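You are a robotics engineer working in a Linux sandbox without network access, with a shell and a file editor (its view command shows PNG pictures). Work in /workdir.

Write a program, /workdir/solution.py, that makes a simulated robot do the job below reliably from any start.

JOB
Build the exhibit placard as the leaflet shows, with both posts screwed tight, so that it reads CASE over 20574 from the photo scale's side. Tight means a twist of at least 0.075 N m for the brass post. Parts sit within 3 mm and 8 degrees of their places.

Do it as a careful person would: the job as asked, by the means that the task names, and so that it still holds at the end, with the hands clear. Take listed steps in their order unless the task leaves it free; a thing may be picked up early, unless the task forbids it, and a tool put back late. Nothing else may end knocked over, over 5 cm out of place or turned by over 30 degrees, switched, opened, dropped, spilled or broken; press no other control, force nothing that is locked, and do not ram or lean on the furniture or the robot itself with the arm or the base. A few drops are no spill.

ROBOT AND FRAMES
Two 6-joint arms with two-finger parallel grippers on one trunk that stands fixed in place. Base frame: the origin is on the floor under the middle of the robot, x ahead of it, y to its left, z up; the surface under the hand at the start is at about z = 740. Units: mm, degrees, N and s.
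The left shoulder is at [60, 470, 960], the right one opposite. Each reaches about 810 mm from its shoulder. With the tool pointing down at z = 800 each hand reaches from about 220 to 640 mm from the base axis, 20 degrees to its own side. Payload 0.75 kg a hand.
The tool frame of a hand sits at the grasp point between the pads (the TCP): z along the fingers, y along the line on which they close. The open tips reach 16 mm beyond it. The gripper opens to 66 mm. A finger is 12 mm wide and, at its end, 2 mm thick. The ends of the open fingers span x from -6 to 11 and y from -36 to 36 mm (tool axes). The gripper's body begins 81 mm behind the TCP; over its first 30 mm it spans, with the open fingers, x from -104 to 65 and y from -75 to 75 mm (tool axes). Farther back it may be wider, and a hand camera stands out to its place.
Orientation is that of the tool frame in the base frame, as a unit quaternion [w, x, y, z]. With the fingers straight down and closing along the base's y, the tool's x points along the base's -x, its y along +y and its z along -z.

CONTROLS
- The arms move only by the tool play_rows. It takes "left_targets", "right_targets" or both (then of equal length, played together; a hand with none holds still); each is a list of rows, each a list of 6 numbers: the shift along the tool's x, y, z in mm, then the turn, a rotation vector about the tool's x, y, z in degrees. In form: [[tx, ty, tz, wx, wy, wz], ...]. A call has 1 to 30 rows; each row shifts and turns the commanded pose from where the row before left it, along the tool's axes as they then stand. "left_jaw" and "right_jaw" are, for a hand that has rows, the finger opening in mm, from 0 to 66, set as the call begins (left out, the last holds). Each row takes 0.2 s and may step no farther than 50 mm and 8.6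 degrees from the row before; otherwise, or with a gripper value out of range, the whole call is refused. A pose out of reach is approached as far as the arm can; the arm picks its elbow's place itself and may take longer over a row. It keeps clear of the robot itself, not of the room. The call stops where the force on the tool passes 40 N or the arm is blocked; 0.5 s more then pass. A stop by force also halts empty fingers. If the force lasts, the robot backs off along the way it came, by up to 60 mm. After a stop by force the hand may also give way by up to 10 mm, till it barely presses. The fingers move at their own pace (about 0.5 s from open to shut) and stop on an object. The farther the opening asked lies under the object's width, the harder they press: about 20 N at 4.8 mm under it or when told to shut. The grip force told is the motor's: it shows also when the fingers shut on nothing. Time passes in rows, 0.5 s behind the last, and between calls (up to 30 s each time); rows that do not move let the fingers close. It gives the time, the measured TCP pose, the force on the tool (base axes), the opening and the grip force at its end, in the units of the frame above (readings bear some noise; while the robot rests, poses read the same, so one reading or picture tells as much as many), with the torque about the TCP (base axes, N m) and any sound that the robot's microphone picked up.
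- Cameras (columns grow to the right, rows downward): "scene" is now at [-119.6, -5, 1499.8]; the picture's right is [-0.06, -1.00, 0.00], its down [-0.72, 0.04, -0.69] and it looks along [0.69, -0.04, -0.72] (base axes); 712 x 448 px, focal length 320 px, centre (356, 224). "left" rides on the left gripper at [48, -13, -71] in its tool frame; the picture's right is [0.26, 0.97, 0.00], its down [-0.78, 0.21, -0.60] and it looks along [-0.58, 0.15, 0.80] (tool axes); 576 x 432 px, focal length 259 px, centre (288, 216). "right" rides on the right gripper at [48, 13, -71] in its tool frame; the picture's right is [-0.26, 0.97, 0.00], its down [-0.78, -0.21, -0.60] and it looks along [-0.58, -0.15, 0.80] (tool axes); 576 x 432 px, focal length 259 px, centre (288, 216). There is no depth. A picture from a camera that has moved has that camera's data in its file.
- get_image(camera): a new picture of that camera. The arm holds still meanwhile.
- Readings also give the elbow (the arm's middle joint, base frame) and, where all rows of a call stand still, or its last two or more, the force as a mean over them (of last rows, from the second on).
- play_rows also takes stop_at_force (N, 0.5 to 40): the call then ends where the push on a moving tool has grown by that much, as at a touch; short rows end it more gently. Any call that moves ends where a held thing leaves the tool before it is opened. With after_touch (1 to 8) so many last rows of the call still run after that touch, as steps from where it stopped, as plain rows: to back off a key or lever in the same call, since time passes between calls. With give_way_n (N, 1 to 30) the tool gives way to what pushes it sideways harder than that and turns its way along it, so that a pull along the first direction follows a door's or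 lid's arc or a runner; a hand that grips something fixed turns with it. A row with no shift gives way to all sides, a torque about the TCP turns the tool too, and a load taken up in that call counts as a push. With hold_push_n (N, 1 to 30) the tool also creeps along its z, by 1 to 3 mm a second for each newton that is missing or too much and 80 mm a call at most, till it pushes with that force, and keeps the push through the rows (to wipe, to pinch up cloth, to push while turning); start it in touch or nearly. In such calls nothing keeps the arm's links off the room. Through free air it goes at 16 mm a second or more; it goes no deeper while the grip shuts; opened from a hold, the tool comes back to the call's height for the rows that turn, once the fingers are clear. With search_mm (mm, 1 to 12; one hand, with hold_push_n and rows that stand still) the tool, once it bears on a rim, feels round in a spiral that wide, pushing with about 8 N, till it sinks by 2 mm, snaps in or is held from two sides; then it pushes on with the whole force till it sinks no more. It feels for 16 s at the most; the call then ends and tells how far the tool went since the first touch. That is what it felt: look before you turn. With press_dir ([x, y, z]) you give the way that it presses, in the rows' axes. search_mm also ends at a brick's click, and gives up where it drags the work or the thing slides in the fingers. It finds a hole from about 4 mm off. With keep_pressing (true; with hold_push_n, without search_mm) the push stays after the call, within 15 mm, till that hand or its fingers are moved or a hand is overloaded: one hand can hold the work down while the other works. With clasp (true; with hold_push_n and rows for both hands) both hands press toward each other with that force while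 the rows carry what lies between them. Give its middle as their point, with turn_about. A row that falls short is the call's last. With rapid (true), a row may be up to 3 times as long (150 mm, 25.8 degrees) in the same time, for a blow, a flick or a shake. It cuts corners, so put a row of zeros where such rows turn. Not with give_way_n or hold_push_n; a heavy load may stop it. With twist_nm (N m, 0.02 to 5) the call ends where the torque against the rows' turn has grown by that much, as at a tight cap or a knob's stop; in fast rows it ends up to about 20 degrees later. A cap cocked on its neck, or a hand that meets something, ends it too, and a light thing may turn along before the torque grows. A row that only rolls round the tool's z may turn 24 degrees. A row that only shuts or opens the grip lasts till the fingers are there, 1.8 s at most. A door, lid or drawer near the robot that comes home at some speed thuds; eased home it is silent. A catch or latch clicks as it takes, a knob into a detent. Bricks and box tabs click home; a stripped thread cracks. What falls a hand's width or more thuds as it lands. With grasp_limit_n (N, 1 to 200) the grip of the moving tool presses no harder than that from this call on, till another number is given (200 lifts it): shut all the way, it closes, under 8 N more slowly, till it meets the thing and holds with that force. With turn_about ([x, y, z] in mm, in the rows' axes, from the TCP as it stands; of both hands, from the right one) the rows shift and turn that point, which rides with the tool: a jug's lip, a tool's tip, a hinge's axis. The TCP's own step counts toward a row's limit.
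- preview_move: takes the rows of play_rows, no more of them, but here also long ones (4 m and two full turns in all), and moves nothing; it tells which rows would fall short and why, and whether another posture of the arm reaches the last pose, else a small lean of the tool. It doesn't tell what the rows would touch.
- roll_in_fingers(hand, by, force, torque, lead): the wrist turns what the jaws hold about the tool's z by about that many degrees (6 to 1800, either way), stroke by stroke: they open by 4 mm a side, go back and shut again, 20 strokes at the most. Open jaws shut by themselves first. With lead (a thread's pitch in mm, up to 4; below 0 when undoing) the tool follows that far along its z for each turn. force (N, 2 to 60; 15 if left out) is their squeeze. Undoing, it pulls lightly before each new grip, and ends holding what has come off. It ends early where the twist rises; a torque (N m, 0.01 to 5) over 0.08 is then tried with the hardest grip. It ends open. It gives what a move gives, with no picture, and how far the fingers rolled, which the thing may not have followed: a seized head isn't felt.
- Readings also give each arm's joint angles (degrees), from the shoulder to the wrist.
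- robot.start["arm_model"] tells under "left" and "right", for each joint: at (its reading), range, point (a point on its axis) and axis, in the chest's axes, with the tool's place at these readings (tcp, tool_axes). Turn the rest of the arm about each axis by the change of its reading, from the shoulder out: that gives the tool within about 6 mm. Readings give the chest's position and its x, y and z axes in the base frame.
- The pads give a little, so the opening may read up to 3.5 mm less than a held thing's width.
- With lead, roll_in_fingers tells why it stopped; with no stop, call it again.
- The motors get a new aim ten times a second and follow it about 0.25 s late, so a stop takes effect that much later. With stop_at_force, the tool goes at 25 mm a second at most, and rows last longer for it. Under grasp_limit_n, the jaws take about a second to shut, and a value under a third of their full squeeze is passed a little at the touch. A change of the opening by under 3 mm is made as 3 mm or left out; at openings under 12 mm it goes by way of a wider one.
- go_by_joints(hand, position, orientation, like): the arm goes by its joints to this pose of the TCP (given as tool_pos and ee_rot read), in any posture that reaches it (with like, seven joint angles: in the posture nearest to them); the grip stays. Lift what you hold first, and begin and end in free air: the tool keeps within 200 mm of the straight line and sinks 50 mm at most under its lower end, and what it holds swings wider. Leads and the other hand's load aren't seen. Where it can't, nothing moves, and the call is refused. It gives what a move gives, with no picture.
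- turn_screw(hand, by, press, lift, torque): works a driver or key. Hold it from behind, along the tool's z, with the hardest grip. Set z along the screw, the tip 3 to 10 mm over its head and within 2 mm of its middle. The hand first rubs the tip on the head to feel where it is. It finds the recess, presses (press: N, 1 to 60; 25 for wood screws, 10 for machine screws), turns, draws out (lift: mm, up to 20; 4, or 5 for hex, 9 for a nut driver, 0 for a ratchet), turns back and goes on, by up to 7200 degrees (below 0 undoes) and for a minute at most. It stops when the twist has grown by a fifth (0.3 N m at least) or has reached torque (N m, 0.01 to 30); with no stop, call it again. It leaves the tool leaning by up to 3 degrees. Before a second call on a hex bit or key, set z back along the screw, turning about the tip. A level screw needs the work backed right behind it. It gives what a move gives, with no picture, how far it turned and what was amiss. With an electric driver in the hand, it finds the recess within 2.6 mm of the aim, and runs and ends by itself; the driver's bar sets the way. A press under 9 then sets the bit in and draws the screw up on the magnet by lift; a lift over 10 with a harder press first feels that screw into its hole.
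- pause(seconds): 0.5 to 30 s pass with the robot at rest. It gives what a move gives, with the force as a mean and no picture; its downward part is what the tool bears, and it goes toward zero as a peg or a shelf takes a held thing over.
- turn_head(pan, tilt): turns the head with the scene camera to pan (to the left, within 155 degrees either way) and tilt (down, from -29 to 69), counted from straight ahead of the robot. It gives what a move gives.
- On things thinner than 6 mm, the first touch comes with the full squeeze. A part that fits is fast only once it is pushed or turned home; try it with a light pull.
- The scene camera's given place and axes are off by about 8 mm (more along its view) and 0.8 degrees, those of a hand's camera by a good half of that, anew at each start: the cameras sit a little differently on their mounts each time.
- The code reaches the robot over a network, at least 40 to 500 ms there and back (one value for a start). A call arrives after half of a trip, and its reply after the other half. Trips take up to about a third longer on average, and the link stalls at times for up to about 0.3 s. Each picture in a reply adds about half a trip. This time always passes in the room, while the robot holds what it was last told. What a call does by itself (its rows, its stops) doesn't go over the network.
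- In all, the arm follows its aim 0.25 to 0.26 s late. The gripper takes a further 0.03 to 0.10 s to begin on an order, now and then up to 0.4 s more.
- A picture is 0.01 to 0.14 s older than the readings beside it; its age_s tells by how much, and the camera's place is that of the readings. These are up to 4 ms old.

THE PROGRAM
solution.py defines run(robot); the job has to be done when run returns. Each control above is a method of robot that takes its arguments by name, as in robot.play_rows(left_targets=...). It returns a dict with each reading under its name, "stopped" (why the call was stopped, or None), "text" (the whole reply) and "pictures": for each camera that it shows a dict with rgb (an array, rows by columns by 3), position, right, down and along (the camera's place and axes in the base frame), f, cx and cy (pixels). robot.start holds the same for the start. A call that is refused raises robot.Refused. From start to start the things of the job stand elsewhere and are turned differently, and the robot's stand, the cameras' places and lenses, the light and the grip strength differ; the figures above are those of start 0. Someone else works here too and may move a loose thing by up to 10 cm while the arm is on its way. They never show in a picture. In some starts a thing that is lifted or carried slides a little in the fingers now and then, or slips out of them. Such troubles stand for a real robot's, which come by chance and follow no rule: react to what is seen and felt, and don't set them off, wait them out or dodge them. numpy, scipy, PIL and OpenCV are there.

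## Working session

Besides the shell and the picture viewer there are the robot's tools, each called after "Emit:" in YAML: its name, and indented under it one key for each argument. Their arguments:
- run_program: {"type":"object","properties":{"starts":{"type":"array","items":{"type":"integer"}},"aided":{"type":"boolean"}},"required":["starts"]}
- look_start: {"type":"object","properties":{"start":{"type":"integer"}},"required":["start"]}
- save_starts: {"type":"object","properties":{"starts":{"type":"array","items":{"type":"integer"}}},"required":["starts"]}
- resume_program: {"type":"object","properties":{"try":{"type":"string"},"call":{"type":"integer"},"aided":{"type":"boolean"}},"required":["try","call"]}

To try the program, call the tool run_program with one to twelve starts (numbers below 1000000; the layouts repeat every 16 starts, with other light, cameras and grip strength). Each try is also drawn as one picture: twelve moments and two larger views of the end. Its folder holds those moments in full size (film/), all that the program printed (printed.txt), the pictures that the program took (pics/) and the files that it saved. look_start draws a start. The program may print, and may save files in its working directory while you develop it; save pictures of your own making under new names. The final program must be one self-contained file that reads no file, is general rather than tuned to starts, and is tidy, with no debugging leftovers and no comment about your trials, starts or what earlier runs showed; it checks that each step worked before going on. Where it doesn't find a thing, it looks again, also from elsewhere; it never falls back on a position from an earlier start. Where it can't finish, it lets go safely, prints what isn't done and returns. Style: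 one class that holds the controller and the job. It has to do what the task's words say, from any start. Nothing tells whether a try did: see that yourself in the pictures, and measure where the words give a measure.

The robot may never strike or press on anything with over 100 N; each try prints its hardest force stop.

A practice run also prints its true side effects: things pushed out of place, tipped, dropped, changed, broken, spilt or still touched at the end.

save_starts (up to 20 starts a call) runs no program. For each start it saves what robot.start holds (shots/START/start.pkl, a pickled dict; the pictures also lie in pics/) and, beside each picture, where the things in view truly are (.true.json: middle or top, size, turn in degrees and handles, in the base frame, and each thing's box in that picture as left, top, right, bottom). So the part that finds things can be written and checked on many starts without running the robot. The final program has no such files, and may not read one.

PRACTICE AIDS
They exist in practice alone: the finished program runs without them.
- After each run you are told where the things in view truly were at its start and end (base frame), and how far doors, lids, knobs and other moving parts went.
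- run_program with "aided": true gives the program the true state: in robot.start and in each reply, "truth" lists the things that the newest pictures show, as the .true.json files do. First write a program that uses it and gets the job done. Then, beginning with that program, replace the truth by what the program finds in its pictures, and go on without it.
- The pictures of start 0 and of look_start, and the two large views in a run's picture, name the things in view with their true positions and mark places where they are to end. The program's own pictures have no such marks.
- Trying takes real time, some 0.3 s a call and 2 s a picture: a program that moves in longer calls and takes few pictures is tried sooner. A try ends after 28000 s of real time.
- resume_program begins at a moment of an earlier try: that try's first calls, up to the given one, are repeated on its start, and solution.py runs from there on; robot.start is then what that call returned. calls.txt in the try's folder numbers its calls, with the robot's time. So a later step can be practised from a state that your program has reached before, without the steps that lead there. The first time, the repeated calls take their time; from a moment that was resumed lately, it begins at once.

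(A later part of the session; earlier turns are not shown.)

```bash
cd /workdir && cat src/d_state*
```

```text
# ---------------------------------------------------------------- the controller and the job

Setback = RuntimeError


class PlacardBuilder:
    """Keeps one joint estimate of the arms, cameras and parts, and builds the placard with it."""

    def __init__(self, robot):
        self.robot, self.reading = robot, robot.start
        self.rng = np.random.default_rng(0)
        self.cover = np.zeros((0, 0))
        self.links, self.arms = [], {}
        self.stand, self.unseen, self.upset = boxes(), boxes(), False
        self.scene = self.new_link(np.eye(4), [5, 5, 9, .6, .6, .6])
        for hand in HANDS:
            shoulder = shift(*np.round(self.reading["chest position"]) + [60, 470 * SIDE[hand], 0])
            tool = self.read_tool(hand)
            given = inv(tool) @ self.given_camera(self.reading["pictures"][hand])
            self.arms[hand] = Record(
                hand=hand, shoulder=shoulder, command=tool, synced=False, held=None,
                q=inverse(inv(shoulder) @ tool), trim=np.zeros(6), way=np.zeros(6), gap=OPEN, force=np.zeros(3),
                stand=self.new_link(shift(z=-4) @ shoulder, [4, 4, 4, .6, .6, .6]),
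                zero=self.new_link(np.zeros(6), [.8, .8, .8, 2.6, 2.2, 2.2]),
                play=self.new_link(np.eye(4), [.8, .8, .8, .25, .25, .25]),
                mount=self.new_link(given, [3.5, 3.5, 7, .45, .45, .45]))
        self.parts = [Record(kind=kind, shape=SHAPES[kind], parent=None, link=self.new_link(np.eye(4), np.zeros(6)),
                             found=False, measured=False, placed=False, strayed=False, marks=0, looks=0, failures=0,
                             turned=0, twist=0)
                      for kind in SHAPES for _ in range(COUNTS.get(kind, 1))]
        self.base = self.parts[0]

    # ------------------------------------------------------------ the estimate

    def new_link(self, value, sigmas):
        """Adds six unknowns to the estimate: a pose, or the zero errors of an arm's joints."""
        first = len(self.cover)
        link = Record(value=value, slot=slice(first, first + 6), sigmas=np.array(sigmas, float))
        self.cover = np.pad(self.cover, (0, 6))
        self.cover[link.slot, link.slot] = np.diag(link.sigmas ** 2)
        self.links.append(link)
        return link

    def loosen(self, link, sigmas, keep=1.):
        """Makes a link less certain; `keep` is the share of its old error that remains."""
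        self.cover[link.slot] *= keep
        self.cover[:, link.slot] *= keep
        self.cover[link.slot, link.slot] += np.diag(np.square(sigmas)) if np.ndim(sigmas) == 1 else sigmas

    def through(self, start, link):
        """Extends a pose, with its slopes in the unknowns, by one link."""
        T, slopes = start[0] @ link.value, start[1].copy()
        slopes[:, link.slot] += adjoint(T)
        return T, slopes

    def locate(self, thing):
        """The world pose of an arm's tool, a part or the world (None), with its slopes."""
        if thing is None:
            return np.eye(4), np.zeros((6, len(self.cover)))
        if not hasattr(thing, "hand"):
            return self.through(self.locate(thing.parent), thing.link)
        stand, slopes = self.through(self.locate(None), thing.stand)
        q = thing.q + thing.zero.value
        tool = stand @ forward(q)
        slopes[:, thing.zero.slot] = adjoint(tool) @ joint_slopes(q)
        return self.through((tool, slopes), thing.play)

    def where(self, thing):
        return self.locate(thing)[0]

    def camera(self, view):
        if view.arm:
            return self.through(self.locate(view.arm), view.arm.mount)
        return self.through((view.given, self.locate(None)[1]), self.scene)

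    @staticmethod
    def relative(frame, thing):
        """A located thing's pose from a located frame, with the slopes of a twist of the thing."""
        return inv(frame[0]) @ thing[0], adjoint(inv(thing[0])) @ (thing[1] - frame[1])

    def learn(self, slopes, weight, pull, floor):
        """Takes in a measured twist, given by its normal equations, with `floor` as its least covariance."""
        spread = self.cover @ slopes.T
        gain = spread @ np.linalg.inv(np.eye(6) + weight @ (slopes @ spread + floor))
        change = gain @ pull
        self.cover -= gain @ weight @ spread.T
        self.cover = (self.cover + self.cover.T) / 2
        for link in self.links:
            step = change[link.slot]
            link.value = link.value + step if link.value.ndim == 1 else link.value @ twist(step)

    def attach(self, part, parent, T, sigmas):
        """From now on the part rides with `parent`, at about T from it."""
        part.parent, part.link.value = parent, T
        self.loosen(part.link, sigmas, keep=0)

    def reframe(self, part, T):
        """Moves a part's frame by a turn that leaves its outline the same."""
        carry, slot = adjoint(inv(T)), part.link.slot
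        self.cover[slot] = carry @ self.cover[slot]
        self.cover[:, slot] = self.cover[:, slot] @ carry.T
        part.link.value = part.link.value @ T

    def every(self, kind):
        return [part for part in self.parts if part.kind == kind]

    # ------------------------------------------------------------ readings

    def read_tool(self, hand):
        w, x, y, z = self.reading[hand + "_ee_rot"]
        return pose(Rotation.from_quat([x, y, z, w]).as_matrix(), self.reading[hand + "_tool_pos"])

    @staticmethod
    def given_camera(picture):
        axes = np.array([picture["right"], picture["down"], picture["along"]]).T
        return pose(Rotation.from_matrix(axes).as_matrix(), picture["position"])

    def read_joints(self, arm):
        """The joint angles that fit both the rounded joint readings and the tool reading."""
        flip = -SIDE[arm.hand]
        q = np.delete(self.reading[arm.hand + "_joint angles"], 2) * [flip, 1, 1, flip, 1, flip]
        slopes, miss = joint_slopes(q), untwist(inv(arm.shoulder @ forward(q)) @ self.read_tool(arm.hand))
        return q + np.linalg.solve(slopes.T @ slopes + 2.5 * np.eye(6), slopes.T @ miss)

    def note_joints(self, arm):
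        """Takes in the readings. What was known of the joints' play fades as they move or take load."""
        q, force = self.read_joints(arm), np.array(self.reading[arm.hand + "_force"])
        keep = np.exp(-norm(q - arm.q) / 40 - max(norm(force - arm.force) - 3, 0) / 80)
        arm.play.value = twist(keep * untwist(arm.play.value))
        self.loosen(arm.play, arm.play.sigmas * np.sqrt(1 - keep ** 2), keep)
        for link in (arm.stand, arm.zero):
            self.loosen(link, link.sigmas * .02 * np.sqrt(1 - keep))
        arm.q, arm.force = q, force

    def call(self, control, **arguments):
        self.reading = getattr(self.robot, control)(**arguments)
        for hand, arm in self.arms.items():
            self.note_joints(arm)
            arm.gap = self.reading[hand + "_finger_gap"]
        return self.reading

    # ------------------------------------------------------------ seeing

    def picture(self, arm=None):
        """A new picture from that arm's camera, or from the scene camera."""
        name = arm.hand if arm else "scene"
        picture = self.robot.get_image(camera=name)["pictures"][name]
        view = Record(arm=arm, image=np.asarray(picture["rgb"], np.float32), f=picture["f"], maps={},
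                      centre=np.array([picture["cx"], picture["cy"]]) - .5, given=self.given_camera(picture),
                      blur=1.1 if arm else .7)
        view.free = np.pad(np.ones(np.array(view.image.shape[:2]) - 8, bool), 4)
        if arm:
            view.inside = view.free.copy()
            view.free &= finger_mask(view, arm.mount.value, arm.gap)
            arm.view = view
        return view

    def arm_solid(self, arm):
        """Boxes round an arm's gripper and forearm as it stands."""
        elbow = arm.stand.value @ link_frames(arm.q + arm.zero.value)[2]
        gripper = joined([finger_boxes(arm.gap), palm_boxes(arm.hand)])
        return joined([moved(self.where(arm), gripper), moved(elbow, FOREARM_BOX)])

    def part_solids(self, but=()):
        return joined(moved(self.where(part), part.shape.solid) for part in self.parts
                      if part.found and not any(part is other for other in but))

    def screened(self, view, part, eyes, points):
        """For each eye, which points of a part lie behind another part or the other arm."""
        holder = [other for other in self.parts if other.found and (other is part.parent or other.kind == "block")]
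        screens = joined([self.part_solids(but=[part] + holder)]
                         + [self.arm_solid(arm) for arm in self.arms.values() if arm is not view.arm])
        seat = joined([moved(self.where(other), other.shape.solid) for other in holder if other is not part]
                      + [self.stand])
        return [hidden(eye, points, screens, 1.5) | hidden(eye, points, seat, -.3) for eye in eyes]

    def match(self, view, T, edges, cover):
        """The best fit of edges that are expected at T from the camera, or None."""
        points, _, normals, shown = project(view, T, edges)
        if shown.sum() < 12:
            return None
        slopes = edge_slopes(view, T, points[shown], normals[shown])
        doubt = np.sqrt(np.percentile(np.einsum("ni,ij,nj->n", slopes, cover, slopes), 85))
        fits = [fit_edges(view, T, edges, cover, np.zeros(6), (6, 4, 3, 2))]
        if doubt > 2 or not fits[0] or fits[0].share < .7:
            starts = search(view, T, edges, cover, self.rng, 3000 if doubt > 8 else 800)
            fits += [fit_edges(view, T, edges, cover, start, (4, 3, 2, 2)) for start in starts[[0, 3, 9]]]
        fits = [fit for fit in fits if fit and fit.count >= 12]
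        most = max([fit.count for fit in fits], default=1)
        return max(fits, key=lambda fit: fit.share + .3 * fit.count / most - .004 * fit.surprise, default=None)

    def track(self, view, part, need=.55, stray=None, within=None):
        """Measures a part in a picture. True if it is there, False if not, None if out of sight.

        `stray` is the covariance of a sudden shift that the part may have had since it was last seen,
        and `within` that of where it lies in this picture, if that is known.
        """
        camera, located = self.camera(view), self.locate(part)
        T, slopes = self.relative(camera, located)
        edges = part.shape.edges
        edges = edges[~self.screened(view, part, [camera[0][:3, 3]], apply(located[0], edges[:, :3]))[0]]
        if project(view, T, edges)[3].sum() < 20:
            return None
        sight = np.r_[inv(T)[:3, 3], 0, 0, 0] * part.shape.depth_doubt
        floor = np.diag([.15, .15, .15, .1, .1, .1]) ** 2 * max(1, norm(T[:3, 3]) / 200) ** 2 + np.outer(sight, sight)
        cover = floor + (slopes @ self.cover @ slopes.T if within is None else within)
        fit = self.match(view, T, edges, cover)
        if fit and (fit.share < need or fit.surprise > 45):
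            fit = None
        if stray is not None and (not fit or fit.share < .93):
            wide = self.match(view, T, edges, cover + stray)
            if wide and wide.share >= need + .05 and (not fit or wide.share > fit.share + .07):
                self.loosen(part.link, stray)
                fit, part.strayed = wide, True
        if fit:
            self.learn(slopes, fit.weight, fit.pull, floor)
            if part.kind in TILES and view.arm:
                self.read_marks(view, part, T @ twist(fit.change))
            part.measured |= bool(view.arm and within is None and fit.share > .72 and fit.count > .3 * len(part.shape.edges))
        return bool(fit)

    def find_fingers(self, arm):
        """Finds the camera's true place on the gripper from the outline of the fingers."""
        view = self.picture(arm)
        view.free = view.inside
        T, slopes = self.relative(self.camera(view), self.locate(arm))
        fit = self.match(view, T, finger_edges(arm.gap), slopes @ self.cover @ slopes.T + .01 * np.eye(6))
        found = fit is not None and fit.share > .7
        if found:
            self.learn(slopes, fit.weight, fit.pull, .05 ** 2 * np.eye(6))
        return found


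    def discover(self, view, shape, open_pixels, count=16000):
        """The pose on the table at which a picture best bears out a shape, on pixels of its colour."""
        camera, draw = self.camera(view)[0], self.rng
        standing = joined(moved(self.where(part), part.shape.solid) for part in self.parts
                          if part.found and part.parent is None and part.kind != "block")
        frames, halves = shape.solid
        boxed = np.arange(40) % len(frames)
        inner = frames[boxed] @ shift(*(draw.permuted(np.linspace([-.85] * 3, .85, 40), axis=0) * halves[boxed]).T)
        inner, edges, length = inner[:, :3, 3], some_edges(shape.edges, draw), abs(inner[:, 0, 3]).max()

        def colour_merit(poses):
            filled = look_up(open_pixels, pixels(view, apply(inv(camera) @ poses, inner))).mean(1)
            filled *= workable(poses[:, :3, 3])
            k = filled > .2
            filled[k] *= ((clearance(poses[k, None] @ frames, halves, standing, 0.) > -6)
                          & ~hidden(camera[:3, 3], apply(poses[k], inner.mean(0)) + 12 * Z, joined([standing, KITS])))
            return np.minimum(filled / shape.fill, .8 + .2 * filled)

        rays = (np.argwhere(open_pixels)[:, ::-1] - view.centre) / view.f @ camera[:3, :2].T + camera[:3, 2]
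        rays /= np.minimum(rays[:, 2:], -.05)
        rays = rays[workable(camera[:3, 3] + rays * (TABLE + 30 - camera[2, 3]))]
        if len(rays) < 12:
            return None
        poses = turn(Z, draw.uniform(0, 360, count)) @ draw.choice(shape.rests[:1 + self.upset], count)
        shown = (poses @ shift(*draw.choice(inner, count).T))[:, :3, 3]
        spots = camera[:3, 3] + draw.choice(rays, count) * (TABLE + shown[:, 2:] - camera[2, 3])
        poses = shift(*(spots - shown).T[:2], TABLE) @ poses
        poses = poses[colour_merit(poses) > .45][:2500, None]
        if not len(poses):
            return None
        for spread, scatter, kept in ((9, 1, 100), (7, 1, 50), (7, .7, 30), (5, .5, 16), (5, .4, 8), (3, .25, 4), (3, 0, 1)):
            flat = poses.reshape(-1, 4, 4)
            merit = (edge_support(view, inv(camera) @ flat, edges, spread) * colour_merit(flat)).reshape(len(poses), -1)
            best = poses[np.arange(len(poses)), merit.argmax(1)][np.argsort(-merit.max(1))[:kept], None]
            size = (len(best), max(12, 400 // kept))
            x, y, spin, slide = draw.normal(size=(4, *size)) * draw.uniform(.1, 1, size) * scatter
            spin = spin * 600 / (length + 10) + 180 * (draw.random(size) < .15)
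            jolted = pose(place=best[..., :3, 3]) @ shift(7 * x, 7 * y) @ turn(Z, spin) @ pose(best[..., :3, :3])
            poses = np.concatenate([best, jolted @ shift(slide * length * .7)], 1)
        self.merit = merit.max(), 0
        return best[0, 0] if merit.max() > .45 else None

    def find_missing(self, view):
        """Looks in a picture for the parts whose places aren't known."""
        back = inv(self.camera(view)[0])
        spots = pixels(view, apply(back, np.stack(grid(*np.linspace(*WORK_AREA, 40).T, [TABLE]), -1)))
        spots = spots[look_up(view.free, spots)]
        for kind in SHAPES if len(spots) > 20 else ():
            table, shape = np.median(look_up(view.image, spots), 0), SHAPES[kind]
            alike = [moved(self.where(other), other.shape.solid) for other in self.parts
                     if other.found and other.shape.edges[0, 12] == shape.edges[0, 12]]
            taken = joined(alike + [self.arm_solid(arm) for arm in self.arms.values() if arm is not view.arm])
            missing, open_pixels = [part for part in self.every(kind) if not part.found], None
            for _ in range(len(missing) + 2):
                if not missing or view.arm and kind in SCENERY:
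                    break
                if open_pixels is None:
                    open_pixels = coloured(view, shape.colour, table) & view.free & ~shadow(view, moved(back, taken))
                shape, sides = (POST_PAIR, (-PAIR, PAIR)) if kind == "post" and missing[1:] else (SHAPES[kind], [0])
                T = self.discover(view, shape, open_pixels)
                if T is None:
                    break
                for part, x in zip(missing, sides):
                    self.adopt(view, part, T @ shift(x))
                missing = [part for part in missing if not part.found]
                open_pixels &= ~shadow(view, moved(back @ T, shape.solid))

    def adopt(self, view, part, T):
        """Takes a discovered pose as a part's, if the part's edges fit there."""
        block = self.every("block")[0]
        if part.kind in TILES and block.found and (abs(apply(inv(self.where(block)), T[:3, 3])[:2]) < (85, 75)).all():
            ray = self.camera(view)[0][:3, 3] - T[:3, 3]
            T = shift(*ray * (7 if tilt(T) < 30 else 16) / ray[2]) @ T
        up, lean = T[2, :3] ** 2, 2 if part.kind == "post" else .1
        height = .2 if T[2, 3] < TABLE + 6.5 else 1.5
        part.shape, part.measured, part.marks, part.looks = SHAPES[part.kind], False, 0, 0
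        self.attach(part, None, T, np.r_[30 + (height - 30) * up, lean + (15 - lean) * up])
        part.found = bool(self.track(view, part, .7 if view.arm else .5,
                                     within=np.diag(np.r_[4 - 2 * up, 1 + 3 * up] ** 2)))

    def read_marks(self, view, tile, T):
        """Adds what a picture tells of a tile's glyph, for each way round that the tile may be."""
        glyphs, eye = TEXT[tile.kind], self.camera(view)[0][:3, 3]
        tile.marks = tile.marks + np.zeros((len(glyphs), len(FLIPS)))
        across, down = np.meshgrid(np.arange(-15.5, 16) / 24, np.arange(-15.5, 16) / 24)
        for (k, flip), (middle, right, up, size) in itertools.product(enumerate(FLIPS), MARKS):
            points = apply(T @ flip, middle + size * (across[..., None] * right - down[..., None] * up))
            core = points[4:-4:3, 4:-4:3].reshape(-1, 3)
            facing = -unit(points[16, 16]) @ (T @ flip)[:3, :3] @ np.cross(right, up)
            weight = min((facing * size * view.f / norm(points[16, 16]) - 7) / 10, 1)
            if weight <= 0 or facing < .2 or not look_up(view.free, pixels(view, core)).all():
                continue
            if self.screened(view, tile, [eye], apply(self.camera(view)[0], core))[0].any():
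                continue
            grey = np.log(sample(view.image, pixels(view, points))[..., :2].mean(-1) + 10)
            likeness = np.array([cv2.matchTemplate(grey, glyph_image(glyph), cv2.TM_CCOEFF_NORMED).max()
                                 for glyph in glyphs])
            contrast = np.ptp(np.percentile(grey[5:-5, 7:-7], (8, 92)))
            self.dbg(view, tile, k, size, grey, likeness, contrast, weight)
            if contrast < .22:
                tile.marks[:, k] -= .4 * weight
            elif likeness.max() > .55:
                tile.marks[:, k] += weight * (likeness - .45)

    def read_row(self, kind):
        """Gives each tile of a kind its place in the text, the flip that rights it, and how sure those are."""
        tiles = self.every(kind)
        marks = np.array([tile.marks + np.zeros((len(tiles), len(FLIPS))) for tile in tiles])
        marks[[tilt(self.where(tile)) < 30 for tile in tiles], :, 2:] = -9
        orders = np.array(list(itertools.permutations(range(len(tiles)))))
        totals = marks.max(2)[np.arange(len(tiles)), orders].sum(1)
        for i, (tile, place) in enumerate(zip(tiles, orders[totals.argmax()])):
            second, first = np.sort(marks[i, place])[-2:]
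            tile.place, tile.flip = place, marks[i, place].argmax()
            tile.sureness = min(first - second, totals.max() - totals[orders[:, i] != place].max(), first + .1)
        return sorted(tiles, key=lambda tile: tile.place)
```

```bash
cd /workdir && cat src/e_motion* src/f_travel* src/f_u_survey*
```

```text
    # ------------------------------------------------------------ moving

    def joints_for(self, arm, T):
        """The joint readings at which the tool truly stands at T."""
        return inverse(inv(arm.stand.value) @ T @ inv(arm.play.value)) - arm.zero.value

    def tool_at(self, arm, q):
        return arm.stand.value @ forward(q + arm.zero.value) @ arm.play.value

    def command(self, arm, targets, jaw=None, **options):
        """Plays commanded poses as rows. True if the arm went through with them."""
        rows, last = [], arm.command
        for target in targets:
            step = untwist(inv(last) @ target)
            count = int(max(norm(step[:3]) / 48, norm(step[3:]) / 8.3)) + 1
            for following in between(last, target, np.arange(1, count + 1) / count):
                rows.append(untwist(inv(last) @ following).tolist())
                last = following
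        if jaw is not None:
            options[arm.hand + "_jaw"] = float(jaw)
        for chunk in np.array_split(rows, (len(rows) + 29) // 30):
            reply = self.call("play_rows", **{arm.hand + "_targets": chunk.tolist()}, **options)
            if reply["stopped"] or "out of reach" in reply["text"]:
                arm.command, arm.way, arm.synced = self.read_tool(arm.hand), np.zeros(6), False
                return False
        arm.command = last
        return True

    def sync(self, arm):
        """Makes the robot's command known, by a short move up. The tool must be in free air."""
        if arm.synced:
            return
        T = self.within_reach(arm, shift(z=10) @ self.read_tool(arm.hand))
        x, y, z, w = Rotation.from_matrix(T[:3, :3]).as_quat()
        try:
            self.call("go_by_joints", hand=arm.hand, position=T[:3, 3].tolist(), orientation=[w, x, y, z],
                      like=self.reading[arm.hand + "_joint angles"])
        except self.robot.Refused:
            return
        arm.synced, arm.trim = not self.reading["stopped"], arm.trim * arm.synced
        arm.command = T if arm.synced else self.read_tool(arm.hand)

    def follow(self, arm, path, jaw=None, rest=1, free=True, **options):
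        """Leads the joints through the readings in `path`, making up for their sag and friction."""
        targets, last = [], arm.q
        for q in path:
            moves = abs(q - last) > [.03, .08, .1, .15, .15, .15]
            arm.way, last = np.where(moves, np.sign(q - last), arm.way), np.where(moves, q, last)
            sag, friction = joint_give(q)
            targets.append(arm.shoulder @ forward(last + arm.way * friction - sag - arm.trim))
        done = self.command(arm, targets + targets[-1:] * rest, jaw, **options)
        if done and free:
            arm.trim = np.clip(arm.trim + (arm.q - last) * [.9, .9, .9, .6, .6, .8], -TRIM_LIMIT, TRIM_LIMIT)
        return done

    def line(self, arm, T, step=12., **options):
        """Moves the tool straight to T."""
        now = self.where(arm)
        change = untwist(inv(now) @ T)
        count = int(max(norm(change[:3]) / step, norm(change[3:]) * 4 / step)) + 1
        return self.follow(arm, self.joints_for(arm, between(now, T, np.arange(1, count + 1) / count)), **options)

    def settle(self, arm, T, point=PAD, within=.5, tries=4):
        """Corrects the tool till a point of it lies where T would have it. Gives what is left."""
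        for remaining in range(tries, -1, -1):
            error = inv(T) @ self.where(arm)
            miss = T[:3, :3] @ (apply(error, point) - point)
            left = max(norm(miss * [1, 1, .4]), norm(untwist(error)[3:]) * 1.2)
            if left < within or not remaining:
                return left
            self.line(arm, T)

    def set_jaw(self, arm, gap, rows=3, **options):
        self.command(arm, [arm.command] * rows, gap, **options)

    # ------------------------------------------------------------ free ways

    def obstacles(self, arms, but=()):
        """The room, the given arms and all parts but some, as boxes."""
        return joined([ROOM, self.stand, self.unseen, self.part_solids(but)] + [self.arm_solid(arm) for arm in arms])

    def room(self, arm, q, gap, solid=None, enough=40.):
        """The arm's clearance for each of the joint readings q: from the solid, or loaded from all."""
        own = [finger_boxes(gap), palm_boxes(arm.hand)]
        if solid is None:
            solid = self.obstacles([self.other(arm)], [arm.held])
            own += [moved(arm.held.link.value, arm.held.shape.solid)] if arm.held else []
        frames, halves = joined(own)
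        links = link_frames(q + arm.zero.value)
        frames = np.concatenate([(links[-1] @ arm.play.value)[:, None] @ frames, links[2][:, None] @ FOREARM_BOX[0]], 1)
        return clearance(arm.stand.value @ frames, np.vstack([halves, FOREARM_BOX[1]]), solid, enough)

    def other(self, arm):
        return self.arms[OTHER[arm.hand]]

    def within_reach(self, arm, T, limit=594.):
        """The pose T, drawn toward the shoulder if the arm would be stretched there."""
        wrist = T[:3, 3] - WRIST * T[:3, 2] - arm.stand.value[:3, 3]
        excess = norm(wrist[:2]) - np.sqrt(max(limit ** 2 - wrist[2] ** 2, 0))
        return shift(*-unit(wrist[:2]) * max(excess, 0)) @ T

    @staticmethod
    def eased(corners, pace=1.):
        """Joint readings, one for each row, that start and stop gently at each corner."""
        path = []
        for a, b in zip(corners, corners[1:]):
            step = untwist(inv(forward(a)) @ forward(b))
            size = max(norm(step[:3]) / 26, norm(step[3:]) / 5, abs(b - a).max() / 5.5) / pace
            if size > .02:
                count = int(size) + 2
                path.append(a + np.outer(1 - np.cos(np.arange(1, count + 1) * np.pi / count), b - a) / 2)
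        return np.vstack(path) if path else corners[-1][None]

    def travel(self, arm, T, jaw=None, pace=1.):
        """Takes the tool to T on a way that keeps clear of everything known."""
        self.sync(arm)
        gap = max(arm.gap, jaw or 0)
        ends = arm.q, self.joints_for(arm, T)
        near = self.room(arm, np.array(ends), gap)

        def raised(q, height, back=0.):
            tool = shift(z=height) @ self.tool_at(arm, q)
            inward = unit(arm.stand.value[:2, 3] - tool[:2, 3])
            q = self.joints_for(arm, self.within_reach(arm, shift(*inward * back) @ tool))
            return np.clip(q, *JOINT_RANGE)

        lifts = ((0, 0), (45, 0), (90, 0), (150, 0), (210, 0), (90, 90), (180, 120), (270, 120))
        options = sorted(itertools.product(lifts, repeat=2), key=lambda pair: np.sum(pair))
        best = None
        for first, last in options:
            corners = [ends[0], raised(ends[0], *first) if first[0] else ends[0],
                       raised(ends[1], *last) if last[0] else ends[1], ends[1]]
            path = self.eased(corners, .8)
            places = self.tool_at(arm, np.vstack([ends[0], path]))[:, :3, 3]
            gone = np.cumsum(norm(np.diff(places, axis=0)))
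            wanted = np.minimum(np.minimum(near[0] + .15 * gone, near[1] + .15 * (gone[-1] - gone)) - 2, 26)
            spare = (self.room(arm, path, gap, enough=28.) - wanted).min()
            if best is None or spare > best[0]:
                best = spare, corners
            if spare >= 0:
                break
        if best[0] < -18:
            raise Setback("no free way for the %s arm" % arm.hand)
        if not self.follow(arm, self.eased(best[1], pace), jaw, rest=2):
            raise Setback("the %s arm was stopped on its way" % arm.hand)

    def park(self, arm):
        """Draws an arm back to its own side, out of the other's way and the scene camera's view."""
        rest = shift(300, 520 * SIDE[arm.hand], 1030) @ DOWN
        if norm(self.where(arm)[:3, 3] - rest[:3, 3]) > 60:
            self.travel(arm, rest, None if arm.held else OPEN)

    # ------------------------------------------------------------ looking

    def viewpoint(self, arm, point, parts, distance, elevation, sides, width, count=900):
        """A tool pose from which that arm's camera sees most of the parts round a point, and its merit."""
        draw = self.rng.uniform
        aim = turn(X, -draw(8, 24, count)) @ turn(Y, draw(-12, 12, count))
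        cameras = (shift(*point) @ turn(Z, self.rng.choice(sides, count) + draw(-width, width, count))
                   @ turn(Y, 90 - draw(*elevation, count)) @ shift(z=draw(*distance, count)) @ DOWN
                   @ turn(Z, draw(-180, 180, count)) @ aim)
        tools = cameras @ inv(arm.mount.value)
        q = self.joints_for(arm, tools)
        effort = abs(q - arm.q) @ [.012, .012, .012, .006, .008, .005] + np.maximum(tilt(tools @ DOWN) - 45, 0) / 30
        fit = np.flatnonzero(joint_room(q) > 4)
        fit = fit[np.argsort(effort[fit])[:120]]
        fit = fit[self.room(arm, q[fit], OPEN, enough=26.) > 24][:36]
        lens = Record(f=arm.view.f, centre=arm.view.centre, free=arm.view.inside, arm=arm)
        lens.free = cv2.erode((finger_mask(lens, arm.mount.value, OPEN) & lens.free).astype(np.uint8),
                              np.ones((21, 21), np.uint8)) > 0
        merit = -effort[fit]
        for part in parts:
            T = self.where(part)
            few = part.shape.edges[self.rng.permutation(len(part.shape.edges))[:160]]
            covered = self.screened(lens, part, cameras[fit, :3, 3], apply(T, few[:, :3]))
            for i, camera in enumerate(cameras[fit]):
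                points, _, normals, shown = project(lens, inv(camera) @ T, few)
                shown &= ~covered[i]
                slopes = edge_slopes(lens, inv(camera) @ T, points[shown], normals[shown]) * [1, 1, 1, .7, .7, .7]
                merit[i] += np.linalg.slogdet(np.eye(6) + slopes.T @ slopes / 8)[1] / 2 + 2 * shown.mean()
        return (tools[fit[merit.argmax()]], merit.max()) if len(fit) else (None, -np.inf)

    def look(self, point, parts, distance, elevation=(35, 85), sides=(0,), width=180, arms=None):
        """Takes a picture of the parts with the best placed empty hand, from near the given sides if it can."""
        arms = arms or [arm for arm in self.arms.values() if not arm.held]
        for more in range(4):
            ranges = np.multiply(distance, (1, 1 + .4 * more)), np.add(elevation, (-4 * more, 8 * more)).clip(15, 88)
            choices = [(*self.viewpoint(arm, point, parts, *ranges, sides, width + 35 * more), arm) for arm in arms]
            T, _, arm = max(choices, key=lambda choice: choice[1], default=[None] * 3)
            if T is not None:
                self.park(self.other(arm))
                self.travel(arm, T, OPEN)
                return self.picture(arm)
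        return None

    # ------------------------------------------------------------ finding the parts

    def calibrate(self):
        """Shows each hand camera its own fingers against the wall."""
        for arm in self.arms.values():
            self.park(arm)
        for arm in self.arms.values():
            self.travel(arm, shift(480, 430 * SIDE[arm.hand], 1130) @ turn(Y, -75) @ DOWN)
            for gap in (66, 46, 26):
                self.set_jaw(arm, gap)
                self.find_fingers(arm)
        self.call("turn_head", pan=0, tilt=50)

    def middle(self, part):
        return (self.where(part) @ part.shape.solid[0][0])[:3, 3]

    def measure_base(self):
        """Looks at the base with each empty hand, which also shows how that arm's readings err."""
        seen = False
        for arm in self.arms.values():
            for distance, x in () if arm.held else (((280, 340), 0), ((240, 280), -90 * SIDE[arm.hand])):
                view = self.look(apply(self.where(self.base), [x, 0, 20]), [self.base], distance, (50, 85), arms=[arm])
                seen |= bool(view and self.track(view, self.base))
        self.base.found = self.base.measured = seen

    def inspect(self, part):
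        """Looks at a part from nearby. One that isn't there is missing again."""
        part.looks += 1
        angles = {"elevation": (35, 60)} if part.kind == "post" else {}
        if part.kind in TILES and tilt(self.where(part)) < 30:
            angles = {"elevation": (40, 65), "sides": heading(self.where(part)) + np.array([-90, 90]), "width": 50}
        view = self.look(self.middle(part), [part], part.shape.nearness, **angles)
        if view is None:
            return
        if not part.measured:
            self.loosen(part.link, NUDGED * (.05 if part.kind == "post" else 1))
        part.found = self.track(view, part, .6, NUDGED if part.measured else None) is not False
        self.take_in(view, but=part)

    def take_in(self, view, but=None):
        """Measures what else lies near a hand camera, and looks there for what is missing."""
        eye = self.camera(view)[0][:3, 3]
        for part in self.parts:
            wanted = part.found and part is not but and part.parent is None and part.kind not in SCENERY
            if wanted and norm(self.middle(part) - eye) < 300 and (part.measured or part.kind != "scale"):
                self.track(view, part, .75)
        self.find_missing(view)

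    def note_parts(self):
        """Rights the tiles' frames by their glyphs, and puts the stand under the two stored posts."""
        for tile in self.read_row("number") + self.read_row("letter"):
            if tile.flip and not tile.placed:
                self.reframe(tile, FLIPS[tile.flip])
                tile.marks, tile.flip = tile.marks[:, np.arange(len(FLIPS)) ^ tile.flip], 0
        feet = [self.where(post)[:2, 3] for post in self.every("post") if post.found and post.parent is None]
        if len(feet) == 2 and norm(feet[0] - feet[1]) < 80:
            angle = np.arctan2(*(feet[0] - feet[1])[::-1]) / RAD
            self.stand = moved(shift(*np.mean(feet, 0), TABLE) @ turn(Z, angle), boxes((-53, 53, -23, 23, 0, 36)))

    def survey(self):
        """Finds every part, measures it from nearby and reads the tiles. What has gone is looked for afresh."""
        for arm in self.arms.values():
            self.park(arm)
        view = self.picture()
        for part in self.parts:
            part.looks = 0
            if part.found and part.parent is None and self.track(view, part, .5) is False:
                part.found = False
        self.find_missing(view)
        spots = list(np.stack(grid((320, 480, 640), np.linspace(-420, 420, 5), [TABLE]), -1))
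        for _ in range(80):
            self.note_parts()
            parts = [part for part in self.parts if part.kind not in SCENERY and not hasattr(part.parent, "hand")]
            missing = [part for part in parts if not part.found]
            unsure = [part for part in parts if part.found and not part.measured and part.looks < 3]
            # The hands stay above whatever may stand where it isn't yet known to.
            height = max([POST + 6 if part.kind == "post" else 52 for part in missing + unsure], default=0)
            self.unseen = boxes((*WORK_AREA.T.ravel(), TABLE - 1, TABLE + height))
            if not unsure and not missing:
                unsure = [part for part in parts if part.kind in TILES and part.sureness < .2 and part.looks < 5]
            if self.base.found and not self.base.measured:
                self.measure_base()
            elif unsure:
                hand = min([self.where(arm)[:3, 3] for arm in self.arms.values()], key=lambda place: place[2])
                self.inspect(min(unsure, key=lambda part: (part.kind != "post", norm(self.middle(part) - hand))))
            elif missing and spots:
                spot = spots.pop(norm(np.array(spots) - self.middle(missing[0])).argmin())
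                view = self.look(spot, [], (230, 290), (55, 85))
                if view:
                    self.take_in(view)
            else:
                break
        self.unseen = boxes()
        if missing:
            raise Setback("the %s can't be found" % missing[0].kind)
```

```bash
cd /workdir && cat src/g_plan* src/h_handle*
```

```text
    # ------------------------------------------------------------ choosing grips

    def pose_costs(self, arm, tools, gap, solid):
        """How awkward each tool pose is; infinite where it is out of reach or has no room."""
        q = self.joints_for(arm, tools)
        stretch = np.maximum(JOINT_RANGE[0, 2] + 24 - q[..., 2], 0) / 24
        costs = 2 * np.maximum(1 - joint_room(q) / 12, 0) ** 2 + stretch ** 2 + (tilt(tools @ DOWN) / 45) ** 2
        fit = (joint_room(q) > 0) & (tilt(tools @ DOWN) < 66)
        free = self.room(arm, q[fit], gap, solid, enough=10.)
        costs[fit] += np.where(free > 1, 2 * (1 - free / 10) ** 2, np.inf)
        return np.where(fit, costs, np.inf)

    def slack(self, part):
        """Poses at which a part may be gripped, as the jaws will square it up, with costs and extra openings."""
        T = self.where(part)
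        if part.kind == "post":
            spins = np.arange(0, 360, 15)
            return T @ turn(Z, spins), 0 * spins, 0 * spins
        if part.kind in TILES:
            angles = np.array([0, -13, 13, -26, 26])
            turned = shift(*T[:3, 3]) @ turn(Z, angles) @ pose(T[:3, :3])
            return turned, (angles / 16) ** 2, abs(angles) * .6
        angles, pad = np.array([0, -6, 6, -12, 12]), apply(part.shape.grips[0].poses[0], PAD)[2]
        return T @ shift(z=pad) @ turn(X, angles) @ shift(z=-pad), (angles / 7) ** 2, abs(angles) * .3

    def holds(self, part, arms, families, seat, at_start, at_seat):
        """The arms' every grip on a part, with the best way to take it and the best turn of it in its seat."""
        starts, start_costs, extra = self.slack(part)
        goals = self.where(seat.parent) @ seat.T @ part.shape.spins
        found = []
        for arm, family in itertools.product(arms, families):
            openings = np.minimum(family.width + SPREAD + extra, OPEN)
            take = np.array([self.pose_costs(arm, start @ family.poses, opening, at_start)
                             for start, opening in zip(starts, openings)]) + start_costs[:, None] + family.costs
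            give = np.maximum(*[self.pose_costs(arm, shift(z=up) @ goals[:, None] @ family.poses,
                                                family.width + RELEASE, at_seat) for up in (0, seat.depth + HOVER)])
            give += family.costs + (1 - goals[:, None, :3, 0] @ self.where(part)[:3, 0]) / 20
            for i, grip in enumerate(family.poses):
                first = take[:, i].argmin()
                found.append(Record(arm=arm, grip=grip, width=family.width, opening=openings[first], station=None,
                                    take=0 if arm is part.parent else take[first, i], give=give[:, i].min(),
                                    approach=inv(self.where(part)) @ starts[first] @ grip,
                                    spin=part.shape.spins[give[:, i].argmin()]))
        return found

    def stations(self, part):
        """Poses in which a part could stand on a free piece of the table for a moment."""
        draw, count = self.rng.uniform, 3000
        poses = shift(draw(235, 600, count), draw(-420, 520, count), TABLE) @ turn(Z, draw(-180, 180, count))
        frames, halves = part.shape.solid
        around = joined([KITS, self.stand, self.part_solids(but=[part])])
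        ends = apply(poses, np.outer((-1, 1), halves[0, 0] * X))
        return poses[(clearance(poses[:, None] @ frames, halves, around) > 22) & (ends[..., 0] > 245).all(1)][:400]

    def plan(self, part, seat, relay=RELAY, later=None):
        """The hold for a part's next move: to its seat, or else to a station on the way there.

        `relay` is the cost of a station. With `later`, the obstacles as they will be at the part's turn,
        the move is always to a station.
        """
        holders = [arm for arm in self.arms.values() if arm is part.parent]
        others = [arm for arm in self.arms.values() if arm is not part.parent]
        now = self.obstacles([], [part])
        holds = firsts = self.holds(part, others, part.shape.grips, seat, self.obstacles(holders, [part]), later or now)
        if holders and holders[0].width != PASSING_GRIPS.width:
            present = Record(width=holders[0].width, poses=inv(part.link.value)[None], costs=0)
            firsts = self.holds(part, holders, [present], seat, now, now)
            holds += self.holds(part, holders, part.shape.grips, seat, now, now)
        best = min(firsts, key=lambda hold: hold.take + hold.give)
        least = np.inf if later else best.take + best.give
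        if part.kind == "post" and not holders and not np.isfinite(least):
            best = min(self.holds(part, others, [PASSING_GRIPS], seat, now, now), key=lambda hold: hold.take)
            best.station, least = shift(330, 0, TABLE + 130) @ turn(Z, -70 * SIDE[best.arm.hand]), best.take
        elif part.kind != "post" and least > relay + min(hold.give for hold in holds):
            stations = self.stations(part)
            onward = np.min([hold.give + self.pose_costs(hold.arm, stations @ hold.grip, hold.width + SPREAD, later or now)
                             for hold in sorted(holds, key=lambda hold: hold.give)[:12]], 0)
            for hold in sorted(firsts, key=lambda hold: hold.take)[:12]:
                costs = onward + self.pose_costs(hold.arm, stations @ hold.grip, hold.width + RELEASE, now)
                if relay + hold.take + costs.min(initial=np.inf) < least:
                    best = Record(**{**vars(hold), "station": stations[costs.argmin()]})
                    least = relay + hold.take + costs.min()
        if not np.isfinite(least):
            raise Setback("no grip on the %s can be reached" % part.kind)
        return best

    # ------------------------------------------------------------ handling

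    def sight(self, arm, part):
        """Measures a part that the hand is about to take."""
        if self.track(self.picture(arm), part, .5, NUDGED) is False:
            raise Setback("the %s is not where it was" % part.kind)

    def in_hand(self, arm, sigmas):
        """The covariance of a held part for errors given in the tool's axes, about the pads."""
        carry = adjoint(inv(arm.held.link.value) @ shift(*PAD))
        return carry @ np.diag(np.square(sigmas)) @ carry.T

    def check_hold(self, arm, seat=None):
        """Measures how a part sits in the fingers, and with the same picture where its seat is."""
        part = arm.held
        if arm.gap < 6:
            raise Setback("the %s has slipped out" % part.kind)
        view = self.picture(arm)
        if seat and self.track(view, self.base, .45, NUDGED) is False and part.failures < 3:
            raise Setback("the base is not where it was")
        if seat and seat.parent is not self.base:
            self.track(view, seat.parent, .35)
        self.loosen(part.link, self.in_hand(arm, [.25, .05, .25, .05, .3, .05]))
        self.track(view, part, .5, self.in_hand(arm, [6, .3, 7, .4, 8, .4]))

    def pick(self, part, hold):
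        arm, giver = hold.arm, part.parent if hasattr(part.parent, "hand") else None
        if not giver:
            self.park(self.other(arm))
        self.travel(arm, self.where(part) @ hold.approach @ shift(z=-65), hold.opening)
        self.sight(arm, part)
        self.line(arm, self.where(part) @ hold.approach @ shift(z=-24))
        self.sight(arm, part)
        self.line(arm, self.where(part) @ hold.approach, step=8)
        self.settle(arm, self.where(part) @ hold.approach, within=1.2, tries=2)
        error = untwist(shift(*-PAD) @ inv(self.where(arm)) @ self.where(part) @ hold.approach @ shift(*PAD))
        squared = norm(untwist(inv(hold.grip) @ hold.approach)[3:]) * (part.kind != "post")
        self.set_jaw(arm, 0, 5)
        if abs(arm.gap - hold.width + 1) > 4:
            raise Setback("the grip on the %s failed" % part.kind)
        arm.held, arm.width, part.shape = part, hold.width, BARE_POST if part.kind == "post" else part.shape
        self.attach(part, arm, shift(*PAD) @ twist(error * [1, 0, 1, 0, 1, 0]) @ shift(*-PAD) @ inv(hold.grip), [0] * 6)
        self.loosen(part.link, self.in_hand(arm, np.array([1, .4, .8, .6, 1, .4]) + squared * np.array([.1, 0, .05, .3, .1, .05])))
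        if giver:
            self.let_go(giver)
        else:
            lift = shift(z=45 if part.kind == "post" else 28) @ self.where(arm)
            self.line(arm, self.within_reach(arm, lift, 600), step=6)
        self.check_hold(arm)

    def let_go(self, arm, parent=None):
        """Opens the jaws a little and draws them back. What they held is left with `parent`."""
        part, arm.held = arm.held, None
        if part.parent is arm:
            self.attach(part, parent, inv(self.where(parent)) @ self.where(part), [1, 1, 1, 1.5, 1.5, 1.5])
        arm.way = np.zeros(6)
        self.follow(arm, [arm.q], free=False)
        self.set_jaw(arm, arm.width + RELEASE, 4)
        self.line(arm, self.within_reach(arm, self.where(arm) @ shift(z=-50), 600), step=8)

    def over(self, arm, seat, height, aim=(0, 0)):
        """The tool pose that has the held part at a height over its seat."""
        return self.where(seat.parent) @ shift(*aim, height) @ seat.T @ inv(arm.held.link.value)

    def offset(self, part, seat):
        """How far a part is from its seat, in the axes of what carries that."""
        error = inv(self.where(seat.parent)) @ self.where(part)
        return untwist(pose(error[:3, :3] @ seat.T[:3, :3].T, error[:3, 3] - seat.T[:3, 3]))

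    def height(self, part, seat):
        """How far the higher end of a part is above its seat."""
        offset = self.offset(part, seat)
        return offset[2] + abs(offset[4]) * RAD * part.shape.solid[1][0, 0] * .9

    def lower(self, arm, seat, aim, level, step=4.):
        """Lowers the held part step by step till it is borne, or down to a height over its seat."""
        wanted = height = self.offset(arm.held, seat)[2]
        while height - wanted < (4 if arm.force[2] > 5 else 8) and wanted > level:
            wanted -= step
            if not self.line(arm, self.over(arm, seat, wanted, aim), step=3, free=False):
                break
            height = self.offset(arm.held, seat)[2]

    def rests_at(self, part, seat, height):
        """Takes in that a part rests at that height over its seat."""
        _, slopes = self.relative(self.locate(seat.parent), self.locate(part))
        weight = np.diag([0, 0, 1 / .2 ** 2, 0, 0, 0])
        self.learn(slopes, weight, weight[2] * (height - self.offset(part, seat)[2]), np.zeros((6, 6)))

    def peck(self, arm, seat, aim):
        """Brings the held part down on its seat from just above. Gives the height at which it is borne."""
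        self.line(arm, self.over(arm, seat, seat.depth + 10, aim))
        self.check_hold(arm, seat)
        self.settle(arm, self.over(arm, seat, seat.depth + 3.5, aim), arm.held.link.value[:3, 3], within=.6)
        for level in [*np.arange(seat.depth - 10, 8, -24), -12]:
            self.lower(arm, seat, aim, level)
            self.check_hold(arm, seat)
            if self.height(arm.held, seat) > level + 5:
                break
        return self.height(arm.held, seat)

    def set_down(self, arm, T):
        """Stands the held part on the table."""
        seat = Record(parent=None, T=T)
        self.travel(arm, self.over(arm, seat, 20))
        self.check_hold(arm)
        self.line(arm, self.over(arm, seat, 6))
        self.line(arm, self.over(arm, seat, -3), step=3, free=False)
        part = arm.held
        self.let_go(arm)
        now = self.where(part)
        self.attach(part, None, shift(*now[:2, 3], TABLE) @ turn(Z, heading(now)), [2, 2, .2, .1, .1, 3])

    def fetch(self, part, seat):
        """Gets a part into a hand that can bring it to its seat, and turns the seat to suit."""
        for moves in range(5):
            hold = self.plan(part, seat, RELAY * (1 + 2 * moves))
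            if hold.arm is not part.parent:
                self.pick(part, hold)
            if hold.station is None:
                seat.T = seat.T @ hold.spin
                return hold.arm
            if part.kind == "post":
                self.travel(hold.arm, hold.station @ inv(part.link.value))
                self.check_hold(hold.arm)
            else:
                self.set_down(hold.arm, hold.station)
        raise Setback("the %s can't be brought within reach" % part.kind)
```

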